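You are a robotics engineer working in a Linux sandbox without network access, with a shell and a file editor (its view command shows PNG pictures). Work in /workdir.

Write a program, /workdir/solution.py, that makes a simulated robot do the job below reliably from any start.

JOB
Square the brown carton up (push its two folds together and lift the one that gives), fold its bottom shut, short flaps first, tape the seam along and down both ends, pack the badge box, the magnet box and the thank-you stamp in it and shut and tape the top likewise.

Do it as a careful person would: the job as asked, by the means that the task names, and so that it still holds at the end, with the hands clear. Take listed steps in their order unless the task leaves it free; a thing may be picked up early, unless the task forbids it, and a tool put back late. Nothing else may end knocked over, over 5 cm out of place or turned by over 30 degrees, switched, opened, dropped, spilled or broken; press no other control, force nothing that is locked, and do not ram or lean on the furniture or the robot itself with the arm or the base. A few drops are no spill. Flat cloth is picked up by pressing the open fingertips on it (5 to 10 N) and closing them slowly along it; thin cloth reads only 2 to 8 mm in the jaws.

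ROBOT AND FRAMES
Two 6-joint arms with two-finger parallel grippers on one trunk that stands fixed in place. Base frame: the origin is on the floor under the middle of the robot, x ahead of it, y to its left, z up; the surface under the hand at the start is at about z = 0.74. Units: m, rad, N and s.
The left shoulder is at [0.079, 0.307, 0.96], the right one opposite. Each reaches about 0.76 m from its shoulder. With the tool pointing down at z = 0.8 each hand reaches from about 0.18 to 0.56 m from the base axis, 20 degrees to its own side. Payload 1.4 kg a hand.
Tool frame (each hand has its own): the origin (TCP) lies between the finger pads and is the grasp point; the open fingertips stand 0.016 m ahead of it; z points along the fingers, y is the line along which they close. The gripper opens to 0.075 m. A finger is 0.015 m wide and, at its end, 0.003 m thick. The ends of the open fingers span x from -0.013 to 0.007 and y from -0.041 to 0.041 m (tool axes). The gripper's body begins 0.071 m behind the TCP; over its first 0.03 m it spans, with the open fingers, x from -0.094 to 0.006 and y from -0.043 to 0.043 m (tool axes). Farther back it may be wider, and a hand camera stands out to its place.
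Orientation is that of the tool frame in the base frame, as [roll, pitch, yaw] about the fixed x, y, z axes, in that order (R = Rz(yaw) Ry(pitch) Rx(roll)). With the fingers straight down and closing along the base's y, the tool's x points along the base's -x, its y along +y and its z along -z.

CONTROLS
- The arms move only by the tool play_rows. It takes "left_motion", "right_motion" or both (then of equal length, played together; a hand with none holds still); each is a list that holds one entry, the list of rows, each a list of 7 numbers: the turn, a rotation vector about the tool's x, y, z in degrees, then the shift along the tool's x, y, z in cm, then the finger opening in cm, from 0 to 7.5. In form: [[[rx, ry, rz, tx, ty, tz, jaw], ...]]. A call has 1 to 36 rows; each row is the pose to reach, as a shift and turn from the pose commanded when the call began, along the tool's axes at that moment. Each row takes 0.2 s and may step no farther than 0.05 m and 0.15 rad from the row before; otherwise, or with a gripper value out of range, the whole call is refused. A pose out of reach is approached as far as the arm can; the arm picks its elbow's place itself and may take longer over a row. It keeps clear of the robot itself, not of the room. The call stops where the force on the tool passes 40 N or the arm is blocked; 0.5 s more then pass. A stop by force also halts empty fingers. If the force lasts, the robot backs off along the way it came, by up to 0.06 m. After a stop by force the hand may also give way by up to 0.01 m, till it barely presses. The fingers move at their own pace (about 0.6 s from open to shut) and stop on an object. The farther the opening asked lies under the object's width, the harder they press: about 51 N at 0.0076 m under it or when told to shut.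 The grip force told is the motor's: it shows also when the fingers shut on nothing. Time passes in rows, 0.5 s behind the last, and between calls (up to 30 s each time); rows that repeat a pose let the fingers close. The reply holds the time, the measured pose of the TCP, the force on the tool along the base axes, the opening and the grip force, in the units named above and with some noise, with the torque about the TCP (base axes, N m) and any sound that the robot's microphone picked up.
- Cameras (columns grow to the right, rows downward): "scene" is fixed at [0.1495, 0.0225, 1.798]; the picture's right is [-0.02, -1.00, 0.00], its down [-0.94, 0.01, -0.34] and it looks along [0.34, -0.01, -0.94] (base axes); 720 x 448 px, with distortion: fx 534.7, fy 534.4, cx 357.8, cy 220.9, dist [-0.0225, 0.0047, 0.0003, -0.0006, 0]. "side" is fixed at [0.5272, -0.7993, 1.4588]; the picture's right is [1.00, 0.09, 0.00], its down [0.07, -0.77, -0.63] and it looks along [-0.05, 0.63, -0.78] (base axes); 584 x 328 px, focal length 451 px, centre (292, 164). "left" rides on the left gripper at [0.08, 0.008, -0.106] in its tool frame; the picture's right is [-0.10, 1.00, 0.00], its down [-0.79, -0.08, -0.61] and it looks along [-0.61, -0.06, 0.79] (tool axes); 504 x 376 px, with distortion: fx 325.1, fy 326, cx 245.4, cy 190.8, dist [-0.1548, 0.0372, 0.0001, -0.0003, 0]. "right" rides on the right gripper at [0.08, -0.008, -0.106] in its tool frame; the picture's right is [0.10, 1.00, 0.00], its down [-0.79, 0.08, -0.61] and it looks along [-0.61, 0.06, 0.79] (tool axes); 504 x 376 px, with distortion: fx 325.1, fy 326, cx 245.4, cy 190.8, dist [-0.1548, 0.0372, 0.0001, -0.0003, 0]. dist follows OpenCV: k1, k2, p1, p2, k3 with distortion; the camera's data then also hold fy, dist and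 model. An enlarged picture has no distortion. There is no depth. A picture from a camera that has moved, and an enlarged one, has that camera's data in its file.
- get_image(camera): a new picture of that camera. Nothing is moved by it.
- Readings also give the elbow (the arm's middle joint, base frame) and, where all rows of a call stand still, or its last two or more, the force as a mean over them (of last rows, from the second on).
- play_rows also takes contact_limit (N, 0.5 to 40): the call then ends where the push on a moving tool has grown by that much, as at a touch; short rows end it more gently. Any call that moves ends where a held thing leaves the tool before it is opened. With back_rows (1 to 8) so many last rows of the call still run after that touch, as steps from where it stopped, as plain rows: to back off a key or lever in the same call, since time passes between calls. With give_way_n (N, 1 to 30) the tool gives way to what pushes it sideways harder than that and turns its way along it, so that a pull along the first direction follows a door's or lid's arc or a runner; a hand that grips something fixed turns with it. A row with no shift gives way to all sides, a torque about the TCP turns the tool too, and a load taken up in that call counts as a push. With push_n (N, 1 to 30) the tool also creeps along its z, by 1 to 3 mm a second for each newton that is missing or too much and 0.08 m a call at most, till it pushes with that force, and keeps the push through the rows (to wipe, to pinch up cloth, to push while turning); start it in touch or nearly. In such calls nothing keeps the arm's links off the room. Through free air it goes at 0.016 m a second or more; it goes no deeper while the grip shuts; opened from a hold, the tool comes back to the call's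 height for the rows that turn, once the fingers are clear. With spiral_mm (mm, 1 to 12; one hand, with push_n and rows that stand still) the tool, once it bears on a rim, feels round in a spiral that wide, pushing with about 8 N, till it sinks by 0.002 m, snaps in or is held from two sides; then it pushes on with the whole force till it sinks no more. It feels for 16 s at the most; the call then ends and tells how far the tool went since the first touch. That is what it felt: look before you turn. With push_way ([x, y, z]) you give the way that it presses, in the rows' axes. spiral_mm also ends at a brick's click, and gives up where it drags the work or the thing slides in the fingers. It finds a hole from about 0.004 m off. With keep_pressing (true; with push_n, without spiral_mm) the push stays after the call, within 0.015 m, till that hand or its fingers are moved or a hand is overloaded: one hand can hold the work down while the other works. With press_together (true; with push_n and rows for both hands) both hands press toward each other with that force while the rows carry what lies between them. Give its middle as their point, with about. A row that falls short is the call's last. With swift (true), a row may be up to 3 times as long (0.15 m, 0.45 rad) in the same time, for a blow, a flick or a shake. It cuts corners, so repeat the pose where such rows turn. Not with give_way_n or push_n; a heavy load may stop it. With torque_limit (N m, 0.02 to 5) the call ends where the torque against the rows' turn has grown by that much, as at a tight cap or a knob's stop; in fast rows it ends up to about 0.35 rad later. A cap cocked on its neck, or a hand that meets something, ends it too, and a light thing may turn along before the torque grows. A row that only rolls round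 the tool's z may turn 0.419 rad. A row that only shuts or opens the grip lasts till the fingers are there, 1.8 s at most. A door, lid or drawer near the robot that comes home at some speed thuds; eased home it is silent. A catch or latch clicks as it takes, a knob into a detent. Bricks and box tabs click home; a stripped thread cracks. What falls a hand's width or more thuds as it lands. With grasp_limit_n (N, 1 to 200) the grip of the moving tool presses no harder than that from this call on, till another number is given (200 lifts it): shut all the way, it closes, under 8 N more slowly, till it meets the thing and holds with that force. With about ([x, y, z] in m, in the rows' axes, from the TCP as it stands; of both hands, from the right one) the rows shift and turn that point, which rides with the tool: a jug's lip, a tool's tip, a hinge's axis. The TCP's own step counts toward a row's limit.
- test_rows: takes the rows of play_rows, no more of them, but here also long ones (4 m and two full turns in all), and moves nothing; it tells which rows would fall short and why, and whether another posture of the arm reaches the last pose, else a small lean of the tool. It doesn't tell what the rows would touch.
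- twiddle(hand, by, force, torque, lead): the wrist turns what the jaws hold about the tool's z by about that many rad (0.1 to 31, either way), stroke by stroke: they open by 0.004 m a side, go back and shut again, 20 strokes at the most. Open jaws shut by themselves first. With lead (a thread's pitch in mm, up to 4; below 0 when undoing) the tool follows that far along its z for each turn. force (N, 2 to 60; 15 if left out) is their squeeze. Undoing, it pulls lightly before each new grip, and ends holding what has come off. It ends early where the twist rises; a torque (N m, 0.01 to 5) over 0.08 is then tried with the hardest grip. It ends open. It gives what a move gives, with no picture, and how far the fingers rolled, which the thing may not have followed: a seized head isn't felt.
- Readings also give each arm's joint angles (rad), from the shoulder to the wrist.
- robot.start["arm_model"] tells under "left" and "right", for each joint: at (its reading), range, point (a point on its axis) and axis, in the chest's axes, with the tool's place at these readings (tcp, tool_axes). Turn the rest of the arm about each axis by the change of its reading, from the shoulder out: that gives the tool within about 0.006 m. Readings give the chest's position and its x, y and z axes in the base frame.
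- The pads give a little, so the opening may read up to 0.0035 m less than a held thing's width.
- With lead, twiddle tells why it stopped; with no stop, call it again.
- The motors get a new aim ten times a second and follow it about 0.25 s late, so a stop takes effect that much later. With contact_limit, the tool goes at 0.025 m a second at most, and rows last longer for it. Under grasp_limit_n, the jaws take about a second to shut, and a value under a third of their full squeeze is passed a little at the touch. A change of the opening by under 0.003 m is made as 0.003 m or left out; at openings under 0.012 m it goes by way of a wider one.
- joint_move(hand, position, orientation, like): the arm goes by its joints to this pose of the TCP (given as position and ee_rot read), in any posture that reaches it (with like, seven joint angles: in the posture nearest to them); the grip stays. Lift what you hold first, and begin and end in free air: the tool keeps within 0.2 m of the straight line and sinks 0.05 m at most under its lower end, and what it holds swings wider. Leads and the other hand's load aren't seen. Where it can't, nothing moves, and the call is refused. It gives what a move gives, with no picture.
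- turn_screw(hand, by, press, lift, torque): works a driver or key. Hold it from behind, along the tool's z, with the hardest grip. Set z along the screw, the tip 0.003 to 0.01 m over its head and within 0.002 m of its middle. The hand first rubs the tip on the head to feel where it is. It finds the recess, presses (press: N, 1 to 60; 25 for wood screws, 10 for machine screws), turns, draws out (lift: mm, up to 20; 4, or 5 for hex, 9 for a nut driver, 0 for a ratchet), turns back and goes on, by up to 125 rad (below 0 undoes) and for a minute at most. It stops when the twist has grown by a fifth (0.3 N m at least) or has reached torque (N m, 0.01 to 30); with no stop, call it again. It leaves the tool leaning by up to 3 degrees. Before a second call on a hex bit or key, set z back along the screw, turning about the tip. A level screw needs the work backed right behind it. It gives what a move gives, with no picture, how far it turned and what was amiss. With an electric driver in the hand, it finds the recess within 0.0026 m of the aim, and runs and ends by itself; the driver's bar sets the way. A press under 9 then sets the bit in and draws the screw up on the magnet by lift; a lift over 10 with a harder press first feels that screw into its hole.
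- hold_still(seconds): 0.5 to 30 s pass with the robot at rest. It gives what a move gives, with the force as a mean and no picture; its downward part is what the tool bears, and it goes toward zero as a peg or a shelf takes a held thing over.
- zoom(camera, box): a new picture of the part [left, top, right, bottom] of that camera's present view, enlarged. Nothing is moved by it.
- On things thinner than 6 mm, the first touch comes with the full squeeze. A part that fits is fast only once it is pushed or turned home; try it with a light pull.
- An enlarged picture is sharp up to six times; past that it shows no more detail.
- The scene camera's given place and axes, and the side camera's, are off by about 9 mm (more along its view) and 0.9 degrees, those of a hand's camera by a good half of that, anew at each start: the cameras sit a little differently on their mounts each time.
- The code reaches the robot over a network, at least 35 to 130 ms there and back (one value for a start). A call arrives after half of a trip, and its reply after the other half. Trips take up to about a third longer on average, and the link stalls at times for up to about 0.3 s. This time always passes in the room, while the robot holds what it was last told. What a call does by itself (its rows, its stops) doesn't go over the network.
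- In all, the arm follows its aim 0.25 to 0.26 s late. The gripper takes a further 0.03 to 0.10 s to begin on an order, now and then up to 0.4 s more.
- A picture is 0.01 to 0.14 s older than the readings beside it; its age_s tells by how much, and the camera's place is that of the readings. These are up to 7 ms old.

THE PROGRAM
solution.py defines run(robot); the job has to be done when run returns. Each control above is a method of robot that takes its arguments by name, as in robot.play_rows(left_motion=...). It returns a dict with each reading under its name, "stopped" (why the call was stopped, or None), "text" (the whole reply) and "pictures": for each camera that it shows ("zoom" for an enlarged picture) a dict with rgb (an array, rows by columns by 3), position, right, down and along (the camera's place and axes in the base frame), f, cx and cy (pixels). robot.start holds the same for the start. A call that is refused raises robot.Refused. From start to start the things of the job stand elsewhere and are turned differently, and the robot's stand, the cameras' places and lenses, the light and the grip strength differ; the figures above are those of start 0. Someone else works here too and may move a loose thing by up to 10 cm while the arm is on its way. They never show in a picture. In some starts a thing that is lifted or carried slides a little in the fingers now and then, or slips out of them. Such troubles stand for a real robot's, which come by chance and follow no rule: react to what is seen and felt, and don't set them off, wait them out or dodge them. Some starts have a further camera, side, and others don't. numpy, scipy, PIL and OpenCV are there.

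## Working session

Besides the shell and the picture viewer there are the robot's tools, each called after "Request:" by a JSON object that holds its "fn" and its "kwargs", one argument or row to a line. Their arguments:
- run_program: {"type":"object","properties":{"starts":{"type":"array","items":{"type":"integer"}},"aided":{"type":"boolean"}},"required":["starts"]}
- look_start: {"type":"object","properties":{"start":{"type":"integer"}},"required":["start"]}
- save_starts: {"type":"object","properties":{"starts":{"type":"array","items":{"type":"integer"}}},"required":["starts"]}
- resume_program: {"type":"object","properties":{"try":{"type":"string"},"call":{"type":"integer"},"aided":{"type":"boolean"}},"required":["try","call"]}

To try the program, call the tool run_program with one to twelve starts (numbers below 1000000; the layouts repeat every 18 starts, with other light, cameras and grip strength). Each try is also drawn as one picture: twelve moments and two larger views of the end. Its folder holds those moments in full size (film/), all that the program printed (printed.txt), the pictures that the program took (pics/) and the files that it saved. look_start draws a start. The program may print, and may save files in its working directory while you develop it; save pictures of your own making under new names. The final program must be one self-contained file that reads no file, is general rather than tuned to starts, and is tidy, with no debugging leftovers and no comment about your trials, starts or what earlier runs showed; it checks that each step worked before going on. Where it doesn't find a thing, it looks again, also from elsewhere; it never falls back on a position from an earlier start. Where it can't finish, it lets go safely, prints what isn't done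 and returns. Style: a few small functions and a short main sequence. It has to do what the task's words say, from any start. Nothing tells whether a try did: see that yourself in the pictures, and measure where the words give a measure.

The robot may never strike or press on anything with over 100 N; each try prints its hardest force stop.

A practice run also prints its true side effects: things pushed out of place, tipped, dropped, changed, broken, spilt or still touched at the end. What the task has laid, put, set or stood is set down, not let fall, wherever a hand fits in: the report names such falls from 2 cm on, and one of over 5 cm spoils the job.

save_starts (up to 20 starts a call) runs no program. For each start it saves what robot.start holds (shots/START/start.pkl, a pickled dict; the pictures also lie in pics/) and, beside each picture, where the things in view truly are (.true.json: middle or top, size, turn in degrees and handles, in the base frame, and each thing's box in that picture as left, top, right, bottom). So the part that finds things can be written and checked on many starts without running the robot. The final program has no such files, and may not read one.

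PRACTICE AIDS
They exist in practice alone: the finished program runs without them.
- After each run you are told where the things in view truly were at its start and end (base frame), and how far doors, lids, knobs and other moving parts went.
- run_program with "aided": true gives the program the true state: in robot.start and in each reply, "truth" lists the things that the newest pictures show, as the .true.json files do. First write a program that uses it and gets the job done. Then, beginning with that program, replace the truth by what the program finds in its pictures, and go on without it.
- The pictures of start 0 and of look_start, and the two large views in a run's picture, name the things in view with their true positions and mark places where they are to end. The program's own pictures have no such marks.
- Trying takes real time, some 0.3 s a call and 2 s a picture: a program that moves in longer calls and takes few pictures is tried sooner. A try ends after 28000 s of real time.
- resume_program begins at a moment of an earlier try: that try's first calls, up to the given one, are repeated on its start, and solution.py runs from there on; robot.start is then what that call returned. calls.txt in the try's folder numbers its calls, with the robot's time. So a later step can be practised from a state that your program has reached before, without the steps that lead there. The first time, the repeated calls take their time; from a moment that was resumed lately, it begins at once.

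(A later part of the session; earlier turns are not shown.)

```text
truly, at the start (base frame, m): brown carton middle [0.398, -0.196, 0.742], turned -87.0 degrees; badge box middle [0.222, -0.019, 0.755], turned 176.0 degrees; brown carton inside top [0.354, -0.199, 0.818], turned -87.0 degrees; magnet box middle [0.536, -0.042, 0.757], turned -45.0 degrees; thank-you stamp middle [0.417, 0.077, 0.752], turned -50.0 degrees; brown carton front bottom flap middle [0.309, -0.202, 0.742], turned to 0.0 degrees (shut 90.0, open 0.0); brown carton left bottom flap middle [0.311, -0.166, 0.748], turned to 0.0 degrees (shut 90.0, open 0.0); brown carton back bottom flap middle [0.318, -0.351, 0.751], turned to 0.0 degrees (shut 90.0, open 0.0); brown carton back wall middle [0.407, -0.346, 0.751], turned to 178.0 degrees (shut 90.0, open 0.0); brown carton left wall middle [0.396, -0.161, 0.748], turned to 2.0 degrees (shut 90.0, open 0.0); brown carton right bottom flap middle [0.324, -0.386, 0.744], turned to -0.0 degrees (shut 90.0, open 0.0); brown carton right wall middle [0.409, -0.381, 0.744], turned to 2.0 degrees (shut 90.0, open 0.0); brown carton front top flap middle [0.487, -0.191, 0.742], turned to 0.0 degrees (shut 90.0, open 0.0); brown carton left top flap middle [0.481, -0.156, 0.748], turned to 0.0 degrees (shut 90.0, open 0.0); brown carton back top flap middle [0.496, -0.341, 0.751], turned to 0.0 degrees (shut 90.0, open 0.0); brown carton right top flap middle [0.494, -0.376, 0.744], turned to -0.0 degrees (shut 90.0, open 0.0)
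truly, at the end (base frame, m): brown carton middle [0.357, 0.034, 0.792], turned 20.0 degrees; badge box middle [0.384, -0.009, 0.761], turned -159.0 degrees; brown carton inside top [0.383, -0.038, 0.748], turned 20.0 degrees; magnet box middle [0.405, -0.065, 0.763], turned 20.0 degrees; thank-you stamp middle [0.383, -0.01, 0.788], turned 20.0 degrees; teal tape gun middle [0.326, -0.586, 0.769], turned 14.0 degrees; brown carton left top flap middle [0.316, -0.061, 0.834], turned to 97.6 degrees (shut 90.0, open 0.0); brown carton back top flap middle [0.402, -0.072, 0.843], turned to 90.5 degrees (shut 90.0, open 0.0); brown carton left wall middle [0.281, -0.075, 0.792], turned to 87.4 degrees (shut 90.0, open 0.0); brown carton back wall middle [0.415, -0.108, 0.792], turned to 92.6 degrees (shut 90.0, open 0.0); leaflet middle [0.642, -0.381, 0.873], turned -87.0 degrees; brown carton front top flap middle [0.37, -0.002, 0.843], turned to 90.5 degrees (shut 90.0, open 0.0); brown carton left bottom flap middle [0.316, -0.061, 0.748], turned to 93.7 degrees (shut 90.0, open 0.0)
truly, parts that move: brown carton front bottom flap turns from 90 (shut) to 0 (open) degrees: 0 at the start, -0.7 to 90.5 on the way, 90 at the end; brown carton left bottom flap turns from 90 (shut) to 0 (open) degrees: 0 at the start, 0 to 167.1 on the way, 93.7 at the end; brown carton back bottom flap turns from 90 (shut) to 0 (open) degrees: 0 at the start, -20.7 to 90.6 on the way, 90 at the end; brown carton back wall turns from 90 (shut) to 0 (open) degrees: 178 at the start, 45 to 178 on the way, 92.6 at the end; brown carton left wall turns from 90 (shut) to 0 (open) degrees: 2 at the start, 2 to 135 on the way, 87.4 at the end; brown carton right bottom flap turns from 90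 (shut) to 0 (open) degrees: -0 at the start, -0 to 166.2 on the way, 89.7 at the end; brown carton right wall turns from 90 (shut) to 0 (open) degrees: 2 at the start, 2 to 135 on the way, 87.4 at the end; brown carton front top flap turns from 90 (shut) to 0 (open) degrees: 0 at the start, -0.8 to 90.5 on the way, 90.5 at the end
The carton is packed and taped shut.

start 94: the program ran to its end; ended at 1084 s after 666 calls; force stops 0; side effects: none; picture: runs/132_start94/film.png
truly, at the start (base frame, m): brown carton middle [0.392, -0.045, 0.742], turned -72.0 degrees; badge box middle [0.528, 0.114, 0.755], turned -4.0 degrees; brown carton inside top [0.35, -0.058, 0.818], turned -72.0 degrees; magnet box middle [0.347, 0.152, 0.757], turned -2.0 degrees; thank-you stamp middle [0.393, 0.279, 0.752], turned 84.0 degrees; brown carton left bottom flap middle [0.3, -0.037, 0.748], turned to 0.0 degrees (shut 90.0, open 0.0); brown carton front bottom flap middle [0.307, -0.072, 0.742], turned to 0.0 degrees (shut 90.0, open 0.0); brown carton left wall middle [0.381, -0.011, 0.748], turned to 2.0 degrees (shut 90.0, open 0.0); brown carton back bottom flap middle [0.353, -0.215, 0.751], turned to 0.0 degrees (shut 90.0, open 0.0); brown carton left top flap middle [0.462, 0.015, 0.748], turned to 0.0 degrees (shut 90.0, open 0.0); brown carton back wall middle [0.438, -0.188, 0.751], turned to 178.0 degrees (shut 90.0, open 0.0); brown carton front top flap middle [0.477, -0.018, 0.742], turned to 0.0 degrees (shut 90.0, open 0.0); brown carton back top flap middle [0.522, -0.16, 0.751], turned to 0.0 degrees (shut 90.0, open 0.0); leaflet middle [0.705, -0.039, 0.873], turned -91.0 degrees; teal tape gun middle [0.397, -0.436, 0.769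], turned 2.0 degrees
truly, at the end (base frame, m): brown carton middle [0.368, 0.031, 0.792], turned 18.0 degrees; badge box middle [0.39, -0.013, 0.76], turned 22.0 degrees; brown carton inside top [0.392, -0.042, 0.748], turned 18.0 degrees; magnet box middle [0.413, -0.069, 0.763], turned 19.0 degrees; teal tape gun middle [0.4, -0.439, 0.769], turned 3.0 degrees; brown carton left top flap middle [0.324, -0.063, 0.835], turned to 96.3 degrees (shut 90.0, open 0.0); brown carton back top flap middle [0.41, -0.077, 0.843], turned to 90.5 degrees (shut 90.0, open 0.0); brown carton back wall middle [0.422, -0.113, 0.792], turned to 92.6 degrees (shut 90.0, open 0.0); brown carton left wall middle [0.289, -0.077, 0.792], turned to 87.4 degrees (shut 90.0, open 0.0); brown carton front top flap middle [0.38, -0.006, 0.843], turned to 90.5 degrees (shut 90.0, open 0.0); brown carton left bottom flap middle [0.324, -0.063, 0.749], turned to 95.8 degrees (shut 90.0, open 0.0)
truly, parts that move: brown carton left bottom flap turns from 90 (shut) to 0 (open) degrees: 0 at the start, -0.7 to 171.5 on the way, 95.8 at the end; brown carton front bottom flap turns from 90 (shut) to 0 (open) degrees: 0 at the start, 0 to 90.6 on the way, 90 at the end; brown carton left wall turns from 90 (shut) to 0 (open) degrees: 2 at the start, 2 to 135 on the way, 87.4 at the end; brown carton back bottom flap turns from 90 (shut) to 0 (open) degrees: 0 at the start, -23.1 to 90.6 on the way, 90 at the end; brown carton left top flap turns from 90 (shut) to 0 (open) degrees: 0 at the start, 0 to 168.6 on the way, 96.3 at the end; brown carton back wall turns from 90 (shut) to 0 (open) degrees: 178 at the start, 45 to 178 on the way, 92.6 at the end; brown carton front top flap turns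 from 90 (shut) to 0 (open) degrees: 0 at the start, -1 to 90.5 on the way, 90.5 at the end; brown carton back top flap turns from 90 (shut) to 0 (open) degrees: 0 at the start, -1 to 90.6 on the way, 90.5 at the end
square: the folds did not give
square: the folds did not give
square: the folds did not give
square: the folds did not give
square: the folds did not give
The carton is packed and taped shut.

start 95: the program ran to its end; ended at 901 s after 565 calls; force stops 0; side effects: none; picture: runs/132_start95/film.png
truly, at the start (base frame, m): badge box middle [0.568, 0.063, 0.755], turned -179.0 degrees; brown carton inside top [0.39, -0.209, 0.818], turned -117.0 degrees; magnet box middle [0.428, 0.013, 0.757], turned 23.0 degrees; thank-you stamp middle [0.595, -0.097, 0.752], turned -149.0 degrees; brown carton back bottom flap middle [0.283, -0.323, 0.751], turned to 0.0 degrees (shut 90.0, open 0.0); brown carton right bottom flap middle [0.27, -0.356, 0.744], turned to -0.0 degrees (shut 90.0, open 0.0); brown carton back wall middle [0.362, -0.363, 0.751], turned to 178.0 degrees (shut 90.0, open 0.0); brown carton front bottom flap middle [0.35, -0.189, 0.742], turned to 0.0 degrees (shut 90.0, open 0.0); brown carton right wall middle [0.346, -0.395, 0.744], turned to 2.0 degrees (shut 90.0, open 0.0); brown carton left bottom flap middle [0.37, -0.16, 0.748], turned to 0.0 degrees (shut 90.0, open 0.0); brown carton left wall middle [0.446, -0.198, 0.748], turned to 2.0 degrees (shut 90.0, open 0.0); brown carton back top flap middle [0.441, -0.403, 0.751], turned to 0.0 degrees (shut 90.0, open 0.0); brown carton right top flap middle [0.421, -0.433, 0.744], turned to -0.0 degrees (shut 90.0, open 0.0); brown carton front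 top flap middle [0.509, -0.27, 0.742], turned to 0.0 degrees (shut 90.0, open 0.0); brown carton left top flap middle [0.521, -0.237, 0.748], turned to 0.0 degrees (shut 90.0, open 0.0)
truly, at the end (base frame, m): brown carton middle [0.364, 0.033, 0.792], turned 19.0 degrees; badge box middle [0.388, -0.009, 0.76], turned -159.0 degrees; brown carton inside top [0.389, -0.039, 0.748], turned 19.0 degrees; magnet box middle [0.411, -0.066, 0.763], turned 19.0 degrees; thank-you stamp middle [0.394, -0.015, 0.788], turned -161.0 degrees; brown carton left top flap middle [0.322, -0.061, 0.835], turned to 95.7 degrees (shut 90.0, open 0.0); brown carton back top flap middle [0.408, -0.074, 0.843], turned to 90.5 degrees (shut 90.0, open 0.0); brown carton back wall middle [0.42, -0.11, 0.792], turned to 92.6 degrees (shut 90.0, open 0.0); brown carton left wall middle [0.286, -0.074, 0.792], turned to 87.4 degrees (shut 90.0, open 0.0); brown carton front top flap middle [0.377, -0.003, 0.843], turned to 90.5 degrees (shut 90.0, open 0.0); brown carton left bottom flap middle [0.322, -0.061, 0.746], turned to 91.0 degrees (shut 90.0, open 0.0)
truly, parts that move: brown carton back bottom flap turns from 90 (shut) to 0 (open) degrees: 0 at the start, -21.2 to 90.4 on the way, 90 at the end; brown carton right bottom flap turns from 90 (shut) to 0 (open) degrees: -0 at the start, -0 to 164.4 on the way, 89.7 at the end; brown carton back wall turns from 90 (shut) to 0 (open) degrees: 178 at the start, 45 to 178 on the way, 92.6 at the end; brown carton front bottom flap turns from 90 (shut) to 0 (open) degrees: 0 at the start, 0 to 90.5 on the way, 90 at the end; brown carton right wall turns from 90 (shut) to 0 (open) degrees: 2 at the start, 2 to 135 on the way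, 87.4 at the end; brown carton left bottom flap turns from 90 (shut) to 0 (open) degrees: 0 at the start, 0 to 167.4 on the way, 91 at the end; brown carton left wall turns from 90 (shut) to 0 (open) degrees: 2 at the start, 2 to 135 on the way, 87.4 at the end; brown carton back top flap turns from 90 (shut) to 0 (open) degrees: 0 at the start, -1.7 to 90.6 on the way, 90.5 at the end
clear_table: stopped in row 11 (left hand): the held thing left the tool; the commanded pose is now the measured one
clear_table: stopped in row 5 (left hand): the held thing left the tool; the commanded pose is now the measured one
The carton is packed and taped shut.

start 96: the program ran to its end; ended at 822 s after 526 calls; force stops 0; side effects: none; picture: runs/132_start96/film.png
truly, at the start (base frame, m): brown carton middle [0.393, -0.212, 0.742], turned -94.0 degrees; badge box middle [0.285, 0.066, 0.755], turned 67.0 degrees; brown carton inside top [0.348, -0.209, 0.818], turned -94.0 degrees; magnet box middle [0.387, 0.064, 0.757], turned 105.0 degrees; thank-you stamp middle [0.496, 0.074, 0.752], turned -113.0 degrees; brown carton back bottom flap middle [0.294, -0.355, 0.751], turned to 0.0 degrees (shut 90.0, open 0.0); brown carton back wall middle [0.383, -0.361, 0.751], turned to 178.0 degrees (shut 90.0, open 0.0); brown carton front bottom flap middle [0.304, -0.206, 0.742], turned to 0.0 degrees (shut 90.0, open 0.0); brown carton left bottom flap middle [0.31, -0.171, 0.748], turned to 0.0 degrees (shut 90.0, open 0.0); brown carton left wall middle [0.395, -0.177, 0.748], turned to 2.0 degrees (shut 90.0, open 0.0); brown carton right bottom flap middle [0.296, -0.391, 0.744], turned to -0.0 degrees (shut 90.0, open 0.0); brown carton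 right wall middle [0.38, -0.397, 0.744], turned to 2.0 degrees (shut 90.0, open 0.0); brown carton back top flap middle [0.471, -0.367, 0.751], turned to 0.0 degrees (shut 90.0, open 0.0); brown carton front top flap middle [0.481, -0.218, 0.742], turned to 0.0 degrees (shut 90.0, open 0.0); brown carton left top flap middle [0.48, -0.182, 0.748], turned to 0.0 degrees (shut 90.0, open 0.0); brown carton right top flap middle [0.465, -0.402, 0.744], turned to -0.0 degrees (shut 90.0, open 0.0)
truly, at the end (base frame, m): brown carton middle [0.356, 0.033, 0.792], turned 20.0 degrees; badge box middle [0.38, -0.011, 0.76], turned 22.0 degrees; brown carton inside top [0.382, -0.04, 0.748], turned 20.0 degrees; magnet box middle [0.404, -0.067, 0.763], turned -159.0 degrees; brown carton left top flap middle [0.315, -0.062, 0.836], turned to 94.8 degrees (shut 90.0, open 0.0); brown carton back top flap middle [0.402, -0.074, 0.843], turned to 90.5 degrees (shut 90.0, open 0.0); teal tape gun middle [0.404, -0.597, 0.769], turned 11.0 degrees; brown carton left wall middle [0.28, -0.077, 0.792], turned to 87.4 degrees (shut 90.0, open 0.0); brown carton back wall middle [0.415, -0.11, 0.792], turned to 92.6 degrees (shut 90.0, open 0.0); brown carton front top flap middle [0.369, -0.003, 0.843], turned to 90.4 degrees (shut 90.0, open 0.0)
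truly, parts that move: brown carton back bottom flap turns from 90 (shut) to 0 (open) degrees: 0 at the start, -20.4 to 90.4 on the way, 90 at the end; brown carton back wall turns from 90 (shut) to 0 (open) degrees: 178 at the start, 45 to 178 on the way, 92.6 at the end; brown carton front bottom flap turns from 90 (shut) to 0 (open) degrees: 0 at the start, -1.5 to 90.4 on the way, 90 at the end; brown carton left bottom flap turns from 90 (shut) to 0 (open) degrees: 0 at the start, 0 to 167.3 on the way, 90.5 at the end; brown carton left wall turns from 90 (shut) to 0 (open) degrees: 2 at the start, 2 to 135 on the way, 87.4 at the end; brown carton right bottom flap turns from 90 (shut) to 0 (open) degrees: -0 at the start, -0 to 163 on the way, 89.7 at the end; brown carton right wall turns from 90 (shut) to 0 (open) degrees: 2 at the start, 2 to 135 on the way, 87.4 at the end; brown carton back top flap turns from 90 (shut) to 0 (open) degrees: 0 at the start, -0.8 to 90.5 on the way, 90.5 at the end
pack: the magnet box is not in the fingers
The carton is packed and taped shut.

start 97: the program ran to its end; ended at 824 s after 507 calls; force stops 0; side effects: none; picture: runs/132_start97/film.png
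truly, at the start (base frame, m): brown carton middle [0.508, -0.085, 0.742], turned -108.0 degrees; badge box middle [0.475, 0.119, 0.755], turned -116.0 degrees; brown carton inside top [0.466, -0.071, 0.818], turned -108.0 degrees; magnet box middle [0.32, 0.097, 0.757], turned 96.0 degrees; thank-you stamp middle [0.527, 0.254, 0.752], turned -36.0 degrees; brown carton front bottom flap middle [0.424, -0.057, 0.742], turned to 0.0 degrees (shut 90.0, open 0.0); brown carton back bottom flap middle [0.377, -0.2, 0.751], turned to 0.0 degrees (shut 90.0, open 0.0); brown carton left bottom flap middle [0.439, -0.025, 0.748], turned to 0.0 degrees (shut 90.0, open 0.0); brown carton right bottom flap middle [0.37, -0.234, 0.744], turned to -0.0 degrees (shut 90.0, open 0.0); brown carton back wall middle [0.462, -0.227, 0.751], turned to 178.0 degrees (shut 90.0, open 0.0); brown carton left wall middle [0.519, -0.052, 0.748], turned to 2.0 degrees (shut 90.0, open 0.0); brown carton right wall middle [0.451, -0.261, 0.744], turned to 2.0 degrees (shut 90.0, open 0.0); brown carton front top flap middle [0.593, -0.112, 0.742], turned to 0.0 degrees (shut 90.0, open 0.0); brown carton back top flap middle [0.546, -0.255, 0.751], turned to 0.0 degrees (shut 90.0, open 0.0); brown carton left top flap middle [0.6, -0.078, 0.748], turned to 0.0 degrees (shut 90.0, open 0.0); brown carton right top flap middle [0.532, -0.287, 0.744], turned to -0.0 degrees (shut 90.0, open 0.0)
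truly, at the end (base frame, m): brown carton middle [0.359, 0.026, 0.792], turned 18.0 degrees; badge box middle [0.382, -0.015, 0.76], turned -158.0 degrees; brown carton inside top [0.383, -0.047, 0.748], turned 18.0 degrees; magnet box middle [0.404, -0.073, 0.763], turned -161.0 degrees; thank-you stamp middle [0.383, -0.023, 0.788], turned 19.0 degrees; teal tape gun middle [0.401, -0.522, 0.769], turned 25.0 degrees; brown carton left top flap middle [0.316, -0.068, 0.836], turned to 95.2 degrees (shut 90.0, open 0.0); brown carton back top flap middle [0.401, -0.082, 0.843], turned to 90.5 degrees (shut 90.0, open 0.0); brown carton back wall middle [0.413, -0.118, 0.792], turned to 92.6 degrees (shut 90.0, open 0.0); brown carton left wall middle [0.28, -0.082, 0.792], turned to 87.4 degrees (shut 90.0, open 0.0); brown carton front top flap middle [0.371, -0.011, 0.843], turned to 90.4 degrees (shut 90.0, open 0.0); brown carton left bottom flap middle [0.316, -0.068, 0.747], turned to 91.9 degrees (shut 90.0, open 0.0)
truly, parts that move: brown carton front bottom flap turns from 90 (shut) to 0 (open) degrees: 0 at the start, -0.8 to 90.5 on the way, 90 at the end; brown carton back bottom flap turns from 90 (shut) to 0 (open) degrees: 0 at the start, -22.6 to 90.4 on the way, 90 at the end; brown carton left bottom flap turns from 90 (shut) to 0 (open) degrees: 0 at the start, 0 to 167.8 on the way, 91.9 at the end; brown carton right bottom flap turns from 90 (shut) to 0 (open) degrees: -0 at the start, -0 to 165.1 on the way, 89.7 at the end; brown carton back wall turns from 90 (shut) to 0 (open) degrees: 178 at the start, 45 to 178 on the way, 92.6 at the end; brown carton left wall turns from 90 (shut) to 0 (open) degrees: 2 at the start, 2 to 135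 on the way, 87.4 at the end; brown carton right wall turns from 90 (shut) to 0 (open) degrees: 2 at the start, 2 to 135 on the way, 87.4 at the end; brown carton front top flap turns from 90 (shut) to 0 (open) degrees: 0 at the start, -0.9 to 90.4 on the way, 90.4 at the end
The carton is packed and taped shut.

start 98: the program ran to its end; ended at 827 s after 534 calls; force stops 0; side effects: none; picture: runs/132_start98/film.png
truly, at the start (base frame, m): brown carton middle [0.396, -0.049, 0.742], turned -75.0 degrees; badge box middle [0.437, 0.274, 0.755], turned -1.0 degrees; brown carton inside top [0.353, -0.06, 0.818], turned -75.0 degrees; magnet box middle [0.332, 0.185, 0.757], turned -15.0 degrees; thank-you stamp middle [0.47, 0.141, 0.752], turned -20.0 degrees; brown carton left bottom flap middle [0.305, -0.037, 0.748], turned to 0.0 degrees (shut 90.0, open 0.0); brown carton front bottom flap middle [0.31, -0.072, 0.742], turned to 0.0 degrees (shut 90.0, open 0.0); brown carton left wall middle [0.387, -0.015, 0.748], turned to 2.0 degrees (shut 90.0, open 0.0); brown carton back bottom flap middle [0.349, -0.216, 0.751], turned to 0.0 degrees (shut 90.0, open 0.0); brown carton left top flap middle [0.469, 0.007, 0.748], turned to 0.0 degrees (shut 90.0, open 0.0); brown carton back wall middle [0.435, -0.193, 0.751], turned to 178.0 degrees (shut 90.0, open 0.0); brown carton right bottom flap middle [0.362, -0.249, 0.744], turned to -0.0 degrees (shut 90.0, open 0.0); brown carton front top flap middle [0.482, -0.026, 0.742], turned to 0.0 degrees (shut 90.0, open 0.0); brown carton right wall middle [0.444, -0.227, 0.744], turned to 2.0 degrees (shut 90.0, open 0.0); brown carton back top flap middle [0.521, -0.17, 0.751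], turned to 0.0 degrees (shut 90.0, open 0.0); brown carton right top flap middle [0.526, -0.205, 0.744], turned to -0.0 degrees (shut 90.0, open 0.0)
truly, at the end (base frame, m): brown carton middle [0.362, 0.022, 0.792], turned 19.0 degrees; badge box middle [0.385, -0.02, 0.76], turned 27.0 degrees; brown carton inside top [0.387, -0.05, 0.748], turned 19.0 degrees; magnet box middle [0.409, -0.076, 0.763], turned 18.0 degrees; thank-you stamp middle [0.386, -0.024, 0.788], turned 20.0 degrees; teal tape gun middle [0.394, -0.433, 0.769], turned 26.0 degrees; brown carton left top flap middle [0.32, -0.072, 0.833], turned to 98.6 degrees (shut 90.0, open 0.0); brown carton back top flap middle [0.406, -0.085, 0.843], turned to 90.5 degrees (shut 90.0, open 0.0); brown carton left wall middle [0.285, -0.086, 0.792], turned to 87.4 degrees (shut 90.0, open 0.0); brown carton back wall middle [0.418, -0.121, 0.792], turned to 92.6 degrees (shut 90.0, open 0.0); brown carton front top flap middle [0.375, -0.014, 0.843], turned to 90.5 degrees (shut 90.0, open 0.0); brown carton left bottom flap middle [0.32, -0.072, 0.749], turned to 95.5 degrees (shut 90.0, open 0.0)
truly, parts that move: brown carton left bottom flap turns from 90 (shut) to 0 (open) degrees: 0 at the start, 0 to 171.2 on the way, 95.5 at the end; brown carton front bottom flap turns from 90 (shut) to 0 (open) degrees: 0 at the start, -1.5 to 90.5 on the way, 90 at the end; brown carton left wall turns from 90 (shut) to 0 (open) degrees: 2 at the start, 2 to 135 on the way, 87.4 at the end; brown carton back bottom flap turns from 90 (shut) to 0 (open) degrees: 0 at the start, -22.8 to 90.6 on the way, 90 at the end; brown carton left top flap turns from 90 (shut) to 0 (open) degrees: 0 at the start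, 0 to 169.7 on the way, 98.6 at the end; brown carton back wall turns from 90 (shut) to 0 (open) degrees: 178 at the start, 45 to 178 on the way, 92.6 at the end; brown carton right bottom flap turns from 90 (shut) to 0 (open) degrees: -0 at the start, -0.1 to 172 on the way, 89.7 at the end; brown carton front top flap turns from 90 (shut) to 0 (open) degrees: 0 at the start, -0.8 to 90.5 on the way, 90.5 at the end
The carton is packed and taped shut.

start 99: the program ran to its end; ended at 1058 s after 678 calls; force stops 1, the hardest at 40 N; side effects: none; picture: runs/132_start99/film.png
truly, at the start (base frame, m): brown carton middle [0.307, -0.124, 0.742], turned -80.0 degrees; badge box middle [0.369, 0.185, 0.755], turned 85.0 degrees; brown carton inside top [0.264, -0.132, 0.818], turned -80.0 degrees; magnet box middle [0.422, 0.069, 0.757], turned -109.0 degrees; thank-you stamp middle [0.566, 0.084, 0.752], turned 137.0 degrees; brown carton back top flap middle [0.421, -0.256, 0.751], turned to 0.0 degrees (shut 90.0, open 0.0); brown carton back wall middle [0.334, -0.271, 0.751], turned to 178.0 degrees (shut 90.0, open 0.0); brown carton right top flap middle [0.424, -0.291, 0.744], turned to -0.0 degrees (shut 90.0, open 0.0); brown carton right wall middle [0.34, -0.306, 0.744], turned to 2.0 degrees (shut 90.0, open 0.0); brown carton back bottom flap middle [0.247, -0.287, 0.751], turned to 0.0 degrees (shut 90.0, open 0.0); brown carton right bottom flap middle [0.257, -0.321, 0.744], turned to -0.0 degrees (shut 90.0, open 0.0); brown carton front top flap middle [0.395, -0.108, 0.742], turned to 0.0 degrees (shut 90.0, open 0.0); brown carton left top flap middle [0.385, -0.074, 0.748], turned to 0.0 degrees (shut 90.0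, open 0.0); brown carton left wall middle [0.301, -0.089, 0.748], turned to 2.0 degrees (shut 90.0, open 0.0); brown carton front bottom flap middle [0.22, -0.14, 0.742], turned to 0.0 degrees (shut 90.0, open 0.0); brown carton left bottom flap middle [0.218, -0.104, 0.748], turned to 0.0 degrees (shut 90.0, open 0.0)
truly, at the end (base frame, m): brown carton middle [0.363, 0.033, 0.792], turned 19.0 degrees; badge box middle [0.389, -0.01, 0.761], turned -158.0 degrees; brown carton inside top [0.388, -0.039, 0.748], turned 19.0 degrees; magnet box middle [0.41, -0.067, 0.763], turned -160.0 degrees; thank-you stamp middle [0.387, -0.013, 0.788], turned -161.0 degrees; teal tape gun middle [0.454, -0.504, 0.769], turned 28.0 degrees; brown carton left top flap middle [0.32, -0.061, 0.834], turned to 97.7 degrees (shut 90.0, open 0.0); brown carton back top flap middle [0.406, -0.074, 0.843], turned to 90.5 degrees (shut 90.0, open 0.0); brown carton back wall middle [0.419, -0.11, 0.792], turned to 92.6 degrees (shut 90.0, open 0.0); brown carton left wall middle [0.285, -0.074, 0.792], turned to 87.4 degrees (shut 90.0, open 0.0); brown carton front top flap middle [0.375, -0.003, 0.843], turned to 90.5 degrees (shut 90.0, open 0.0); brown carton left bottom flap middle [0.32, -0.06, 0.749], turned to 95.5 degrees (shut 90.0, open 0.0)
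truly, parts that move: brown carton back top flap turns from 90 (shut) to 0 (open) degrees: 0 at the start, -0.9 to 90.6 on the way, 90.5 at the end; brown carton back wall turns from 90 (shut) to 0 (open) degrees: 178 at the start, 45 to 178 on the way, 92.6 at the end; brown carton right top flap turns from 90 (shut) to 0 (open) degrees: -0 at the start, -0 to 167.6 on the way, 98.8 at the end; brown carton right wall turns from 90 (shut) to 0 (open) degrees: 2 at the start, 2 to 135 on the way, 87.4 at the end; brown carton back bottom flap turns from 90 (shut) to 0 (open) degrees: 0 at the start, -23.3 to 90.7 on the way, 90 at the end; brown carton right bottom flap turns from 90 (shut) to 0 (open) degrees: -0 at the start, -0 to 172 on the way, 89.7 at the end; brown carton front top flap turns from 90 (shut) to 0 (open) degrees: 0 at the start, -0.9 to 90.5 on the way, 90.5 at the end; brown carton left top flap turns from 90 (shut) to 0 (open) degrees: 0 at the start, 0 to 168.5 on the way, 97.7 at the end
clear_table: stopped in row 12 (left hand): the held thing left the tool; the commanded pose is now the measured one
square: stopped in row 4 (left hand): the force on the tool passed its limit at 40 N (the readings are from after the stop); the commanded pose is now the measured one
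tape: stopped in row 6 (right hand): the held thing left the tool; the commanded pose is now the measured one
pack: stopped in row 3 (left hand): the held thing left the tool; the commanded pose is now the measured one
pack: stopped in row 6 (left hand): the held thing left the tool; the commanded pose is now the measured one
pack: the thank-you stamp is not in the fingers
The carton is packed and taped shut.

start 100: the program ran to its end; ended at 870 s after 560 calls; force stops 1, the hardest at 40 N; side effects: none; picture: runs/132_start100/film.png
truly, at the start (base frame, m): brown carton middle [0.362, 0.053, 0.742], turned -65.0 degrees; badge box middle [0.246, 0.251, 0.755], turned 80.0 degrees; brown carton inside top [0.321, 0.034, 0.818], turned -65.0 degrees; magnet box middle [0.365, 0.293, 0.757], turned 99.0 degrees; thank-you stamp middle [0.577, 0.172, 0.752], turned -45.0 degrees; brown carton front bottom flap middle [0.281, 0.016, 0.742], turned to 0.0 degrees (shut 90.0, open 0.0); brown carton left bottom flap middle [0.27, 0.049, 0.748], turned to 0.0 degrees (shut 90.0, open 0.0); brown carton back bottom flap middle [0.345, -0.12, 0.751], turned to 0.0 degrees (shut 90.0, open 0.0); brown carton left wall middle [0.347, 0.085, 0.748], turned to 2.0 degrees (shut 90.0, open 0.0); brown carton right bottom flap middle [0.363, -0.15, 0.744], turned to -0.0 degrees (shut 90.0, open 0.0); brown carton back wall middle [0.425, -0.083, 0.751], turned to 178.0 degrees (shut 90.0, open 0.0); brown carton left top flap middle [0.424, 0.121, 0.748], turned to 0.0 degrees (shut 90.0, open 0.0); brown carton right wall middle [0.44, -0.115, 0.744], turned to 2.0 degrees (shut 90.0, open 0.0); brown carton front top flap middle [0.442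, 0.091, 0.742], turned to 0.0 degrees (shut 90.0, open 0.0); brown carton back top flap middle [0.506, -0.045, 0.751], turned to 0.0 degrees (shut 90.0, open 0.0); teal tape gun middle [0.409, -0.388, 0.769], turned 14.0 degrees
truly, at the end (base frame, m): brown carton middle [0.369, 0.032, 0.792], turned 19.0 degrees; badge box middle [0.392, -0.011, 0.76], turned 22.0 degrees; brown carton inside top [0.395, -0.04, 0.748], turned 19.0 degrees; magnet box middle [0.417, -0.066, 0.763], turned -160.0 degrees; thank-you stamp middle [0.397, -0.013, 0.788], turned 20.0 degrees; teal tape gun middle [0.408, -0.388, 0.769], turned 14.0 degrees; brown carton left top flap middle [0.328, -0.062, 0.837], turned to 93.3 degrees (shut 90.0, open 0.0); brown carton back top flap middle [0.414, -0.074, 0.843], turned to 90.4 degrees (shut 90.0, open 0.0); brown carton back wall middle [0.427, -0.11, 0.792], turned to 92.6 degrees (shut 90.0, open 0.0); brown carton left wall middle [0.293, -0.076, 0.792], turned to 87.4 degrees (shut 90.0, open 0.0); brown carton front top flap middle [0.382, -0.004, 0.843], turned to 90.4 degrees (shut 90.0, open 0.0); brown carton left bottom flap middle [0.328, -0.062, 0.748], turned to 94.1 degrees (shut 90.0, open 0.0)
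truly, parts that move: brown carton front bottom flap turns from 90 (shut) to 0 (open) degrees: 0 at the start, 0 to 90.5 on the way, 90 at the end; brown carton left bottom flap turns from 90 (shut) to 0 (open) degrees: 0 at the start, 0 to 168.6 on the way, 94.1 at the end; brown carton back bottom flap turns from 90 (shut) to 0 (open) degrees: 0 at the start, -21.8 to 90.5 on the way, 90 at the end; brown carton left wall turns from 90 (shut) to 0 (open) degrees: 2 at the start, 2 to 135 on the way, 87.4 at the end; brown carton right bottom flap turns from 90 (shut) to 0 (open) degrees: -0 at the start, -0 to 167.3 on the way, 89.7 at the end; brown carton back wall turns from 90 (shut) to 0 (open) degrees: 178 at the start, 45 to 178 on the way, 92.6 at the end; brown carton left top flap turns from 90 (shut) to 0 (open) degrees: 0 at the start, 0 to 164.3 on the way, 93.3 at the end; brown carton right wall turns from 90 (shut) to 0 (open) degrees: 2 at the start, 2 to 135 on the way, 87.4 at the end
clear_table: stopped in row 4 (left hand): the force on the tool passed its limit at 40 N (the readings are from after the stop); the commanded pose is now the measured one
clear_table: the badge box lay out of reach
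tape: stopped in row 6 (right hand): the held thing left the tool; the commanded pose is now the measured one
The carton is packed and taped shut.

start 101: the program ran to its end; ended at 861 s after 557 calls; force stops 0; side effects: none; picture: runs/132_start101/film.png
truly, at the start (base frame, m): brown carton middle [0.303, -0.123, 0.742], turned -87.0 degrees; badge box middle [0.312, 0.106, 0.755], turned -67.0 degrees; brown carton inside top [0.258, -0.126, 0.818], turned -87.0 degrees; magnet box middle [0.463, 0.123, 0.757], turned 70.0 degrees; thank-you stamp middle [0.556, 0.092, 0.752], turned 66.0 degrees; brown carton back top flap middle [0.399, -0.269, 0.751], turned to 0.0 degrees (shut 90.0, open 0.0); brown carton back wall middle [0.31, -0.273, 0.751], turned to 178.0 degrees (shut 90.0, open 0.0); brown carton right top flap middle [0.397, -0.304, 0.744], turned to -0.0 degrees (shut 90.0, open 0.0); brown carton front top flap middle [0.392, -0.119, 0.742], turned to 0.0 degrees (shut 90.0, open 0.0); brown carton right wall middle [0.312, -0.308, 0.744], turned to 2.0 degrees (shut 90.0, open 0.0); brown carton left top flap middle [0.386, -0.084, 0.748], turned to 0.0 degrees (shut 90.0, open 0.0); brown carton left wall middle [0.301, -0.088, 0.748], turned to 2.0 degrees (shut 90.0, open 0.0); brown carton back bottom flap middle [0.222, -0.278, 0.751], turned to 0.0 degrees (shut 90.0, open 0.0); brown carton right bottom flap middle [0.227, -0.312, 0.744], turned to -0.0 degrees (shut 90.0, open 0.0); brown carton front bottom flap middle [0.214, -0.128, 0.742], turned to 0.0 degrees (shut 90.0, open 0.0); brown carton left bottom flap middle [0.216, -0.093, 0.748], turned to 0.0 degrees (shut 90.0, open 0.0)
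truly, at the end (base frame, m): brown carton middle [0.367, 0.02, 0.792], turned 19.0 degrees; badge box middle [0.393, -0.024, 0.761], turned 20.0 degrees; brown carton inside top [0.392, -0.052, 0.748], turned 19.0 degrees; magnet box middle [0.414, -0.081, 0.763], turned 19.0 degrees; teal tape gun middle [0.482, -0.507, 0.769], turned -76.0 degrees; brown carton left top flap middle [0.324, -0.074, 0.835], turned to 96.3 degrees (shut 90.0, open 0.0); brown carton back top flap middle [0.41, -0.087, 0.843], turned to 90.5 degrees (shut 90.0, open 0.0); brown carton back wall middle [0.423, -0.123, 0.792], turned to 92.6 degrees (shut 90.0, open 0.0); brown carton left wall middle [0.289, -0.087, 0.792], turned to 87.4 degrees (shut 90.0, open 0.0); brown carton front top flap middle [0.379, -0.016, 0.843], turned to 90.5 degrees (shut 90.0, open 0.0); brown carton left bottom flap middle [0.324, -0.074, 0.747], turned to 91.3 degrees (shut 90.0, open 0.0)
truly, parts that move: brown carton back top flap turns from 90 (shut) to 0 (open) degrees: 0 at the start, -1.7 to 90.6 on the way, 90.5 at the end; brown carton back wall turns from 90 (shut) to 0 (open) degrees: 178 at the start, 45 to 178 on the way, 92.6 at the end; brown carton right top flap turns from 90 (shut) to 0 (open) degrees: -0 at the start, -0.1 to 165.8 on the way, 97.8 at the end; brown carton front top flap turns from 90 (shut) to 0 (open) degrees: 0 at the start, -0.9 to 90.5 on the way, 90.5 at the end; brown carton right wall turns from 90 (shut) to 0 (open) degrees: 2 at the start, 2 to 135 on the way, 87.4 at the end; brown carton left top flap turns from 90 (shut) to 0 (open) degrees: 0 at the start, 0 to 167.3 on the way, 96.3 at the end; brown carton left wall turns from 90 (shut) to 0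 (open) degrees: 2 at the start, 2 to 135 on the way, 87.4 at the end; brown carton back bottom flap turns from 90 (shut) to 0 (open) degrees: 0 at the start, -20.9 to 90.5 on the way, 90 at the end
clear_table: the badge box is not in the fingers
stand: the carton does not stand as it should
tape: the tape gun is not in the fingers
The carton is packed and taped shut.
```

View /workdir/runs/132_start101/film.png

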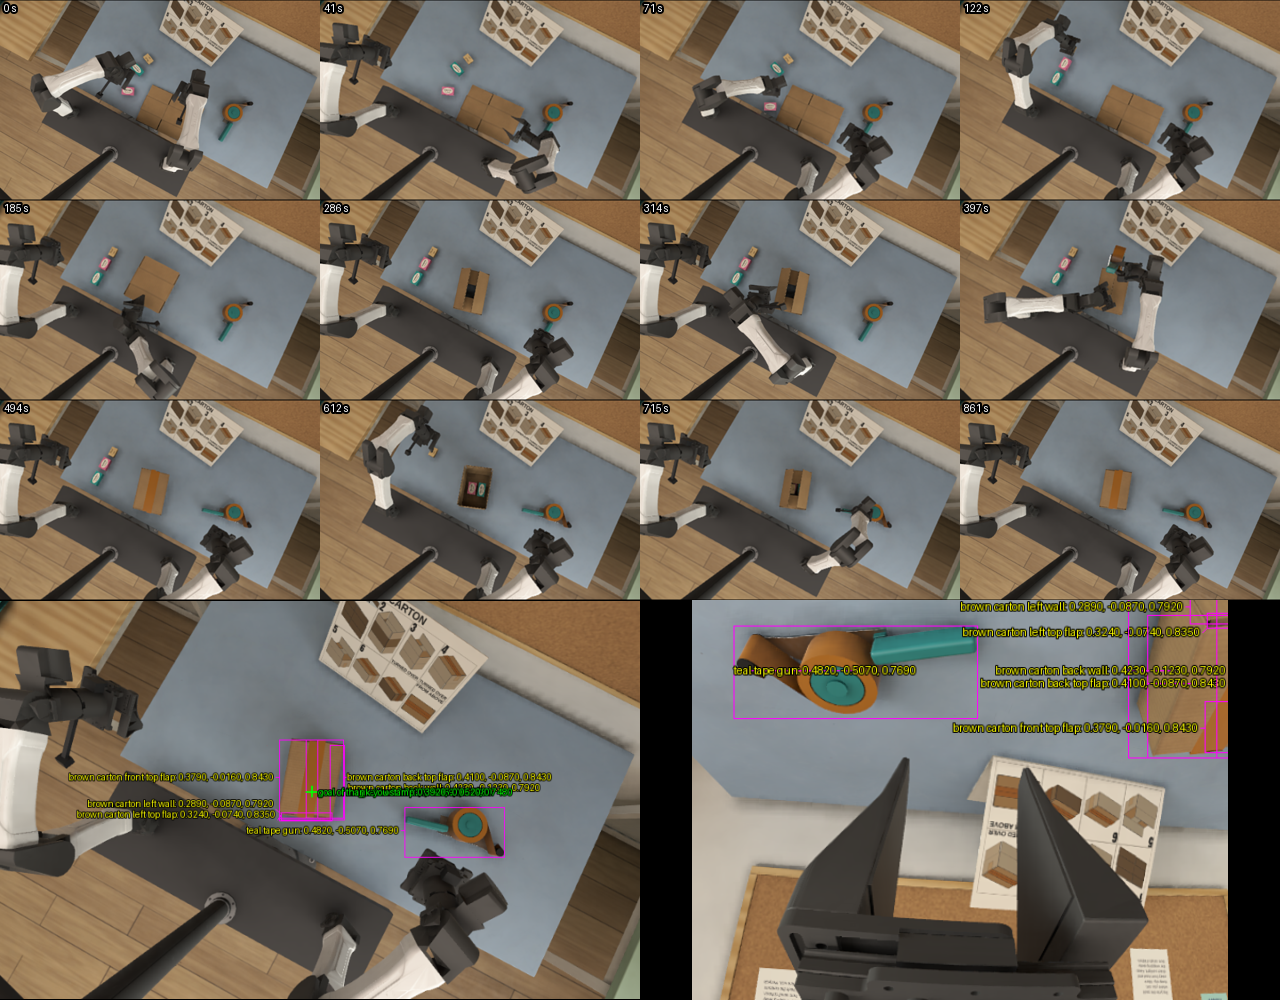

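```bash
cd /workdir && cat dev/packed.py; ls runs/132_start101/pics/*.png | sed 's/.*\///; s/.png//' | tr '\n' ' '; ls runs/132_start101 runs/132_start101/film
```

```text
#!/usr/bin/env python3
"""sheet of the zoom after the last item went in: packed.py RUN start..."""
import sys,glob,cv2,numpy as np
run=sys.argv[1]; ims=[]
for s in sys.argv[2:]:
    fs=sorted(glob.glob(f'runs/{run}_start{s}/pics/*.png'),key=lambda f:int(f.split('/')[-1].split('_')[0])); k=[f.split('_')[-1][:-4] for f in fs]
    first=[i for i in range(len(k)-3) if k[i:i+4]==['zoom','zoom','left','right']][0]+3
    second=[i for i in range(len(k)-3) if k[i:i+4]==['zoom','zoom','left','right']][-1]
    last=[i for i in range(first+1,second) if k[i]=='left'][-1]
    z=[i for i in range(last,second) if k[i]=='zoom'][1]
    im=cv2.imread(fs[z]); h,w=im.shape[:2]; im=cv2.resize(im[h//8:-h//8,w//8:-w//8],(330,330),interpolation=cv2.INTER_AREA); im=np.clip(255*(im/255.)**0.7,0,255).astype(np.uint8)
    cv2.putText(im,f"{s} #{fs[z].split('/')[-1][:3]}",(3,14),0,0.45,(0,255,255),1); ims.append(im)
while len(ims)%4: ims.append(0*ims[0])
cv2.imwrite('v/m.png',np.vstack([np.hstack(ims[i:i+4]) for i in range(0,len(ims),4)]))
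000_left 000_right 000_scene 000_side 003_scene 004_zoom 007_left 011_left 014_left 017_left 021_left 024_left 028_left 031_left 035_left 039_right 043_right 046_right 049_right 053_right 056_right 060_right 063_right 067_right 069_zoom 073_scene 075_left 091_scene 093_left 105_left 107_left 118_left 131_zoom 132_scene 133_zoom 140_scene 141_zoom 157_zoom 158_zoom 170_zoom 176_zoom 177_zoom 189_zoom 190_zoom 200_zoom 213_zoom 226_zoom 227_zoom 228_scene 230_right 242_zoom 243_scene 245_scene 246_right 248_scene 249_right 251_scene 252_right 254_scene 255_right 257_scene 258_right 260_scene 261_right 264_right 272_zoom 283_zoom 285_zoom 316_zoom 331_zoom 372_zoom 373_zoom 375_left 376_right 379_zoom 389_zoom 399_zoom 400_zoom 401_zoom 403_left 409_zoom 417_zoom 426_zoom 427_zoom 429_left 437_zoom 446_zoom 449_left 455_zoom 462_zoom 475_zoom 476_zoom 489_zoom 501_zoom 502_zoom 504_right 512_zoom 522_zoom 524_zoom 557_zoom 572_zoom 603_zoom 604_zoom 606_left 607_right runs/132_start101:
calls.txt
film
film.png
pics
printed.txt
solution.py

runs/132_start101/film:
00_0s.png
01_41s.png
02_71s.png
03_122s.png
04_185s.png
05_286s.png
06_314s.png
07_397s.png
08_494s.png
09_612s.png
10_715s.png
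11_861s.png
```

```bash
cd /workdir && python3 -c "
import cv2,numpy as np
fs=['pics/228_scene','pics/230_right','film/05_286s','pics/243_scene','pics/246_right','pics/248_scene','pics/249_right','pics/260_scene','pics/264_right']
ims=[cv2.resize(cv2.imread(f'runs/132_start101/{f}.png'),(500,340)) for f in fs]
for i,f in zip(ims,fs): cv2.putText(i,f,(5,20),0,0.6,(0,0,255),2)
cv2.imwrite('v/m.png',np.vstack([np.hstack(ims[i:i+3]) for i in (0,3,6)]))"; sed -n 200,250p runs/132_start101/calls.txt | tr '\n' ';'
```

```text
200 291.4 s play_rows;201 293.1 s play_rows;202 294.3 s play_rows;203 295.7 s play_rows;204 297.1 s play_rows;205 298.6 s play_rows;206 300.8 s play_rows;207 301.6 s joint_move;208 302.9 s joint_move;209 302.9 s zoom;210 303.3 s get_image;211 306.9 s play_rows;212 307.0 s get_image;213 307.1 s get_image;214 309.2 s play_rows;215 309.3 s get_image;216 309.4 s get_image;217 311.5 s play_rows;218 311.5 s get_image;219 311.6 s get_image;220 314.2 s play_rows;221 314.3 s get_image;222 314.4 s get_image;223 317.9 s play_rows;224 318.0 s get_image;225 318.1 s get_image;226 320.5 s play_rows;227 320.5 s get_image;228 320.6 s get_image;229 334.0 s play_rows;230 336.4 s play_rows;231 336.5 s get_image;232 338.1 s play_rows;233 339.1 s play_rows;234 340.4 s play_rows;235 342.2 s play_rows;236 344.6 s play_rows;237 346.4 s play_rows;238 346.4 s zoom;239 350.8 s play_rows;240 352.1 s play_rows;241 353.1 s play_rows;242 354.1 s play_rows;243 357.3 s play_rows;244 359.2 s play_rows;245 360.6 s play_rows;246 362.0 s play_rows;247 363.4 s play_rows;248 363.4 s zoom;249 367.9 s play_rows;250 367.9 s zoom;
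```

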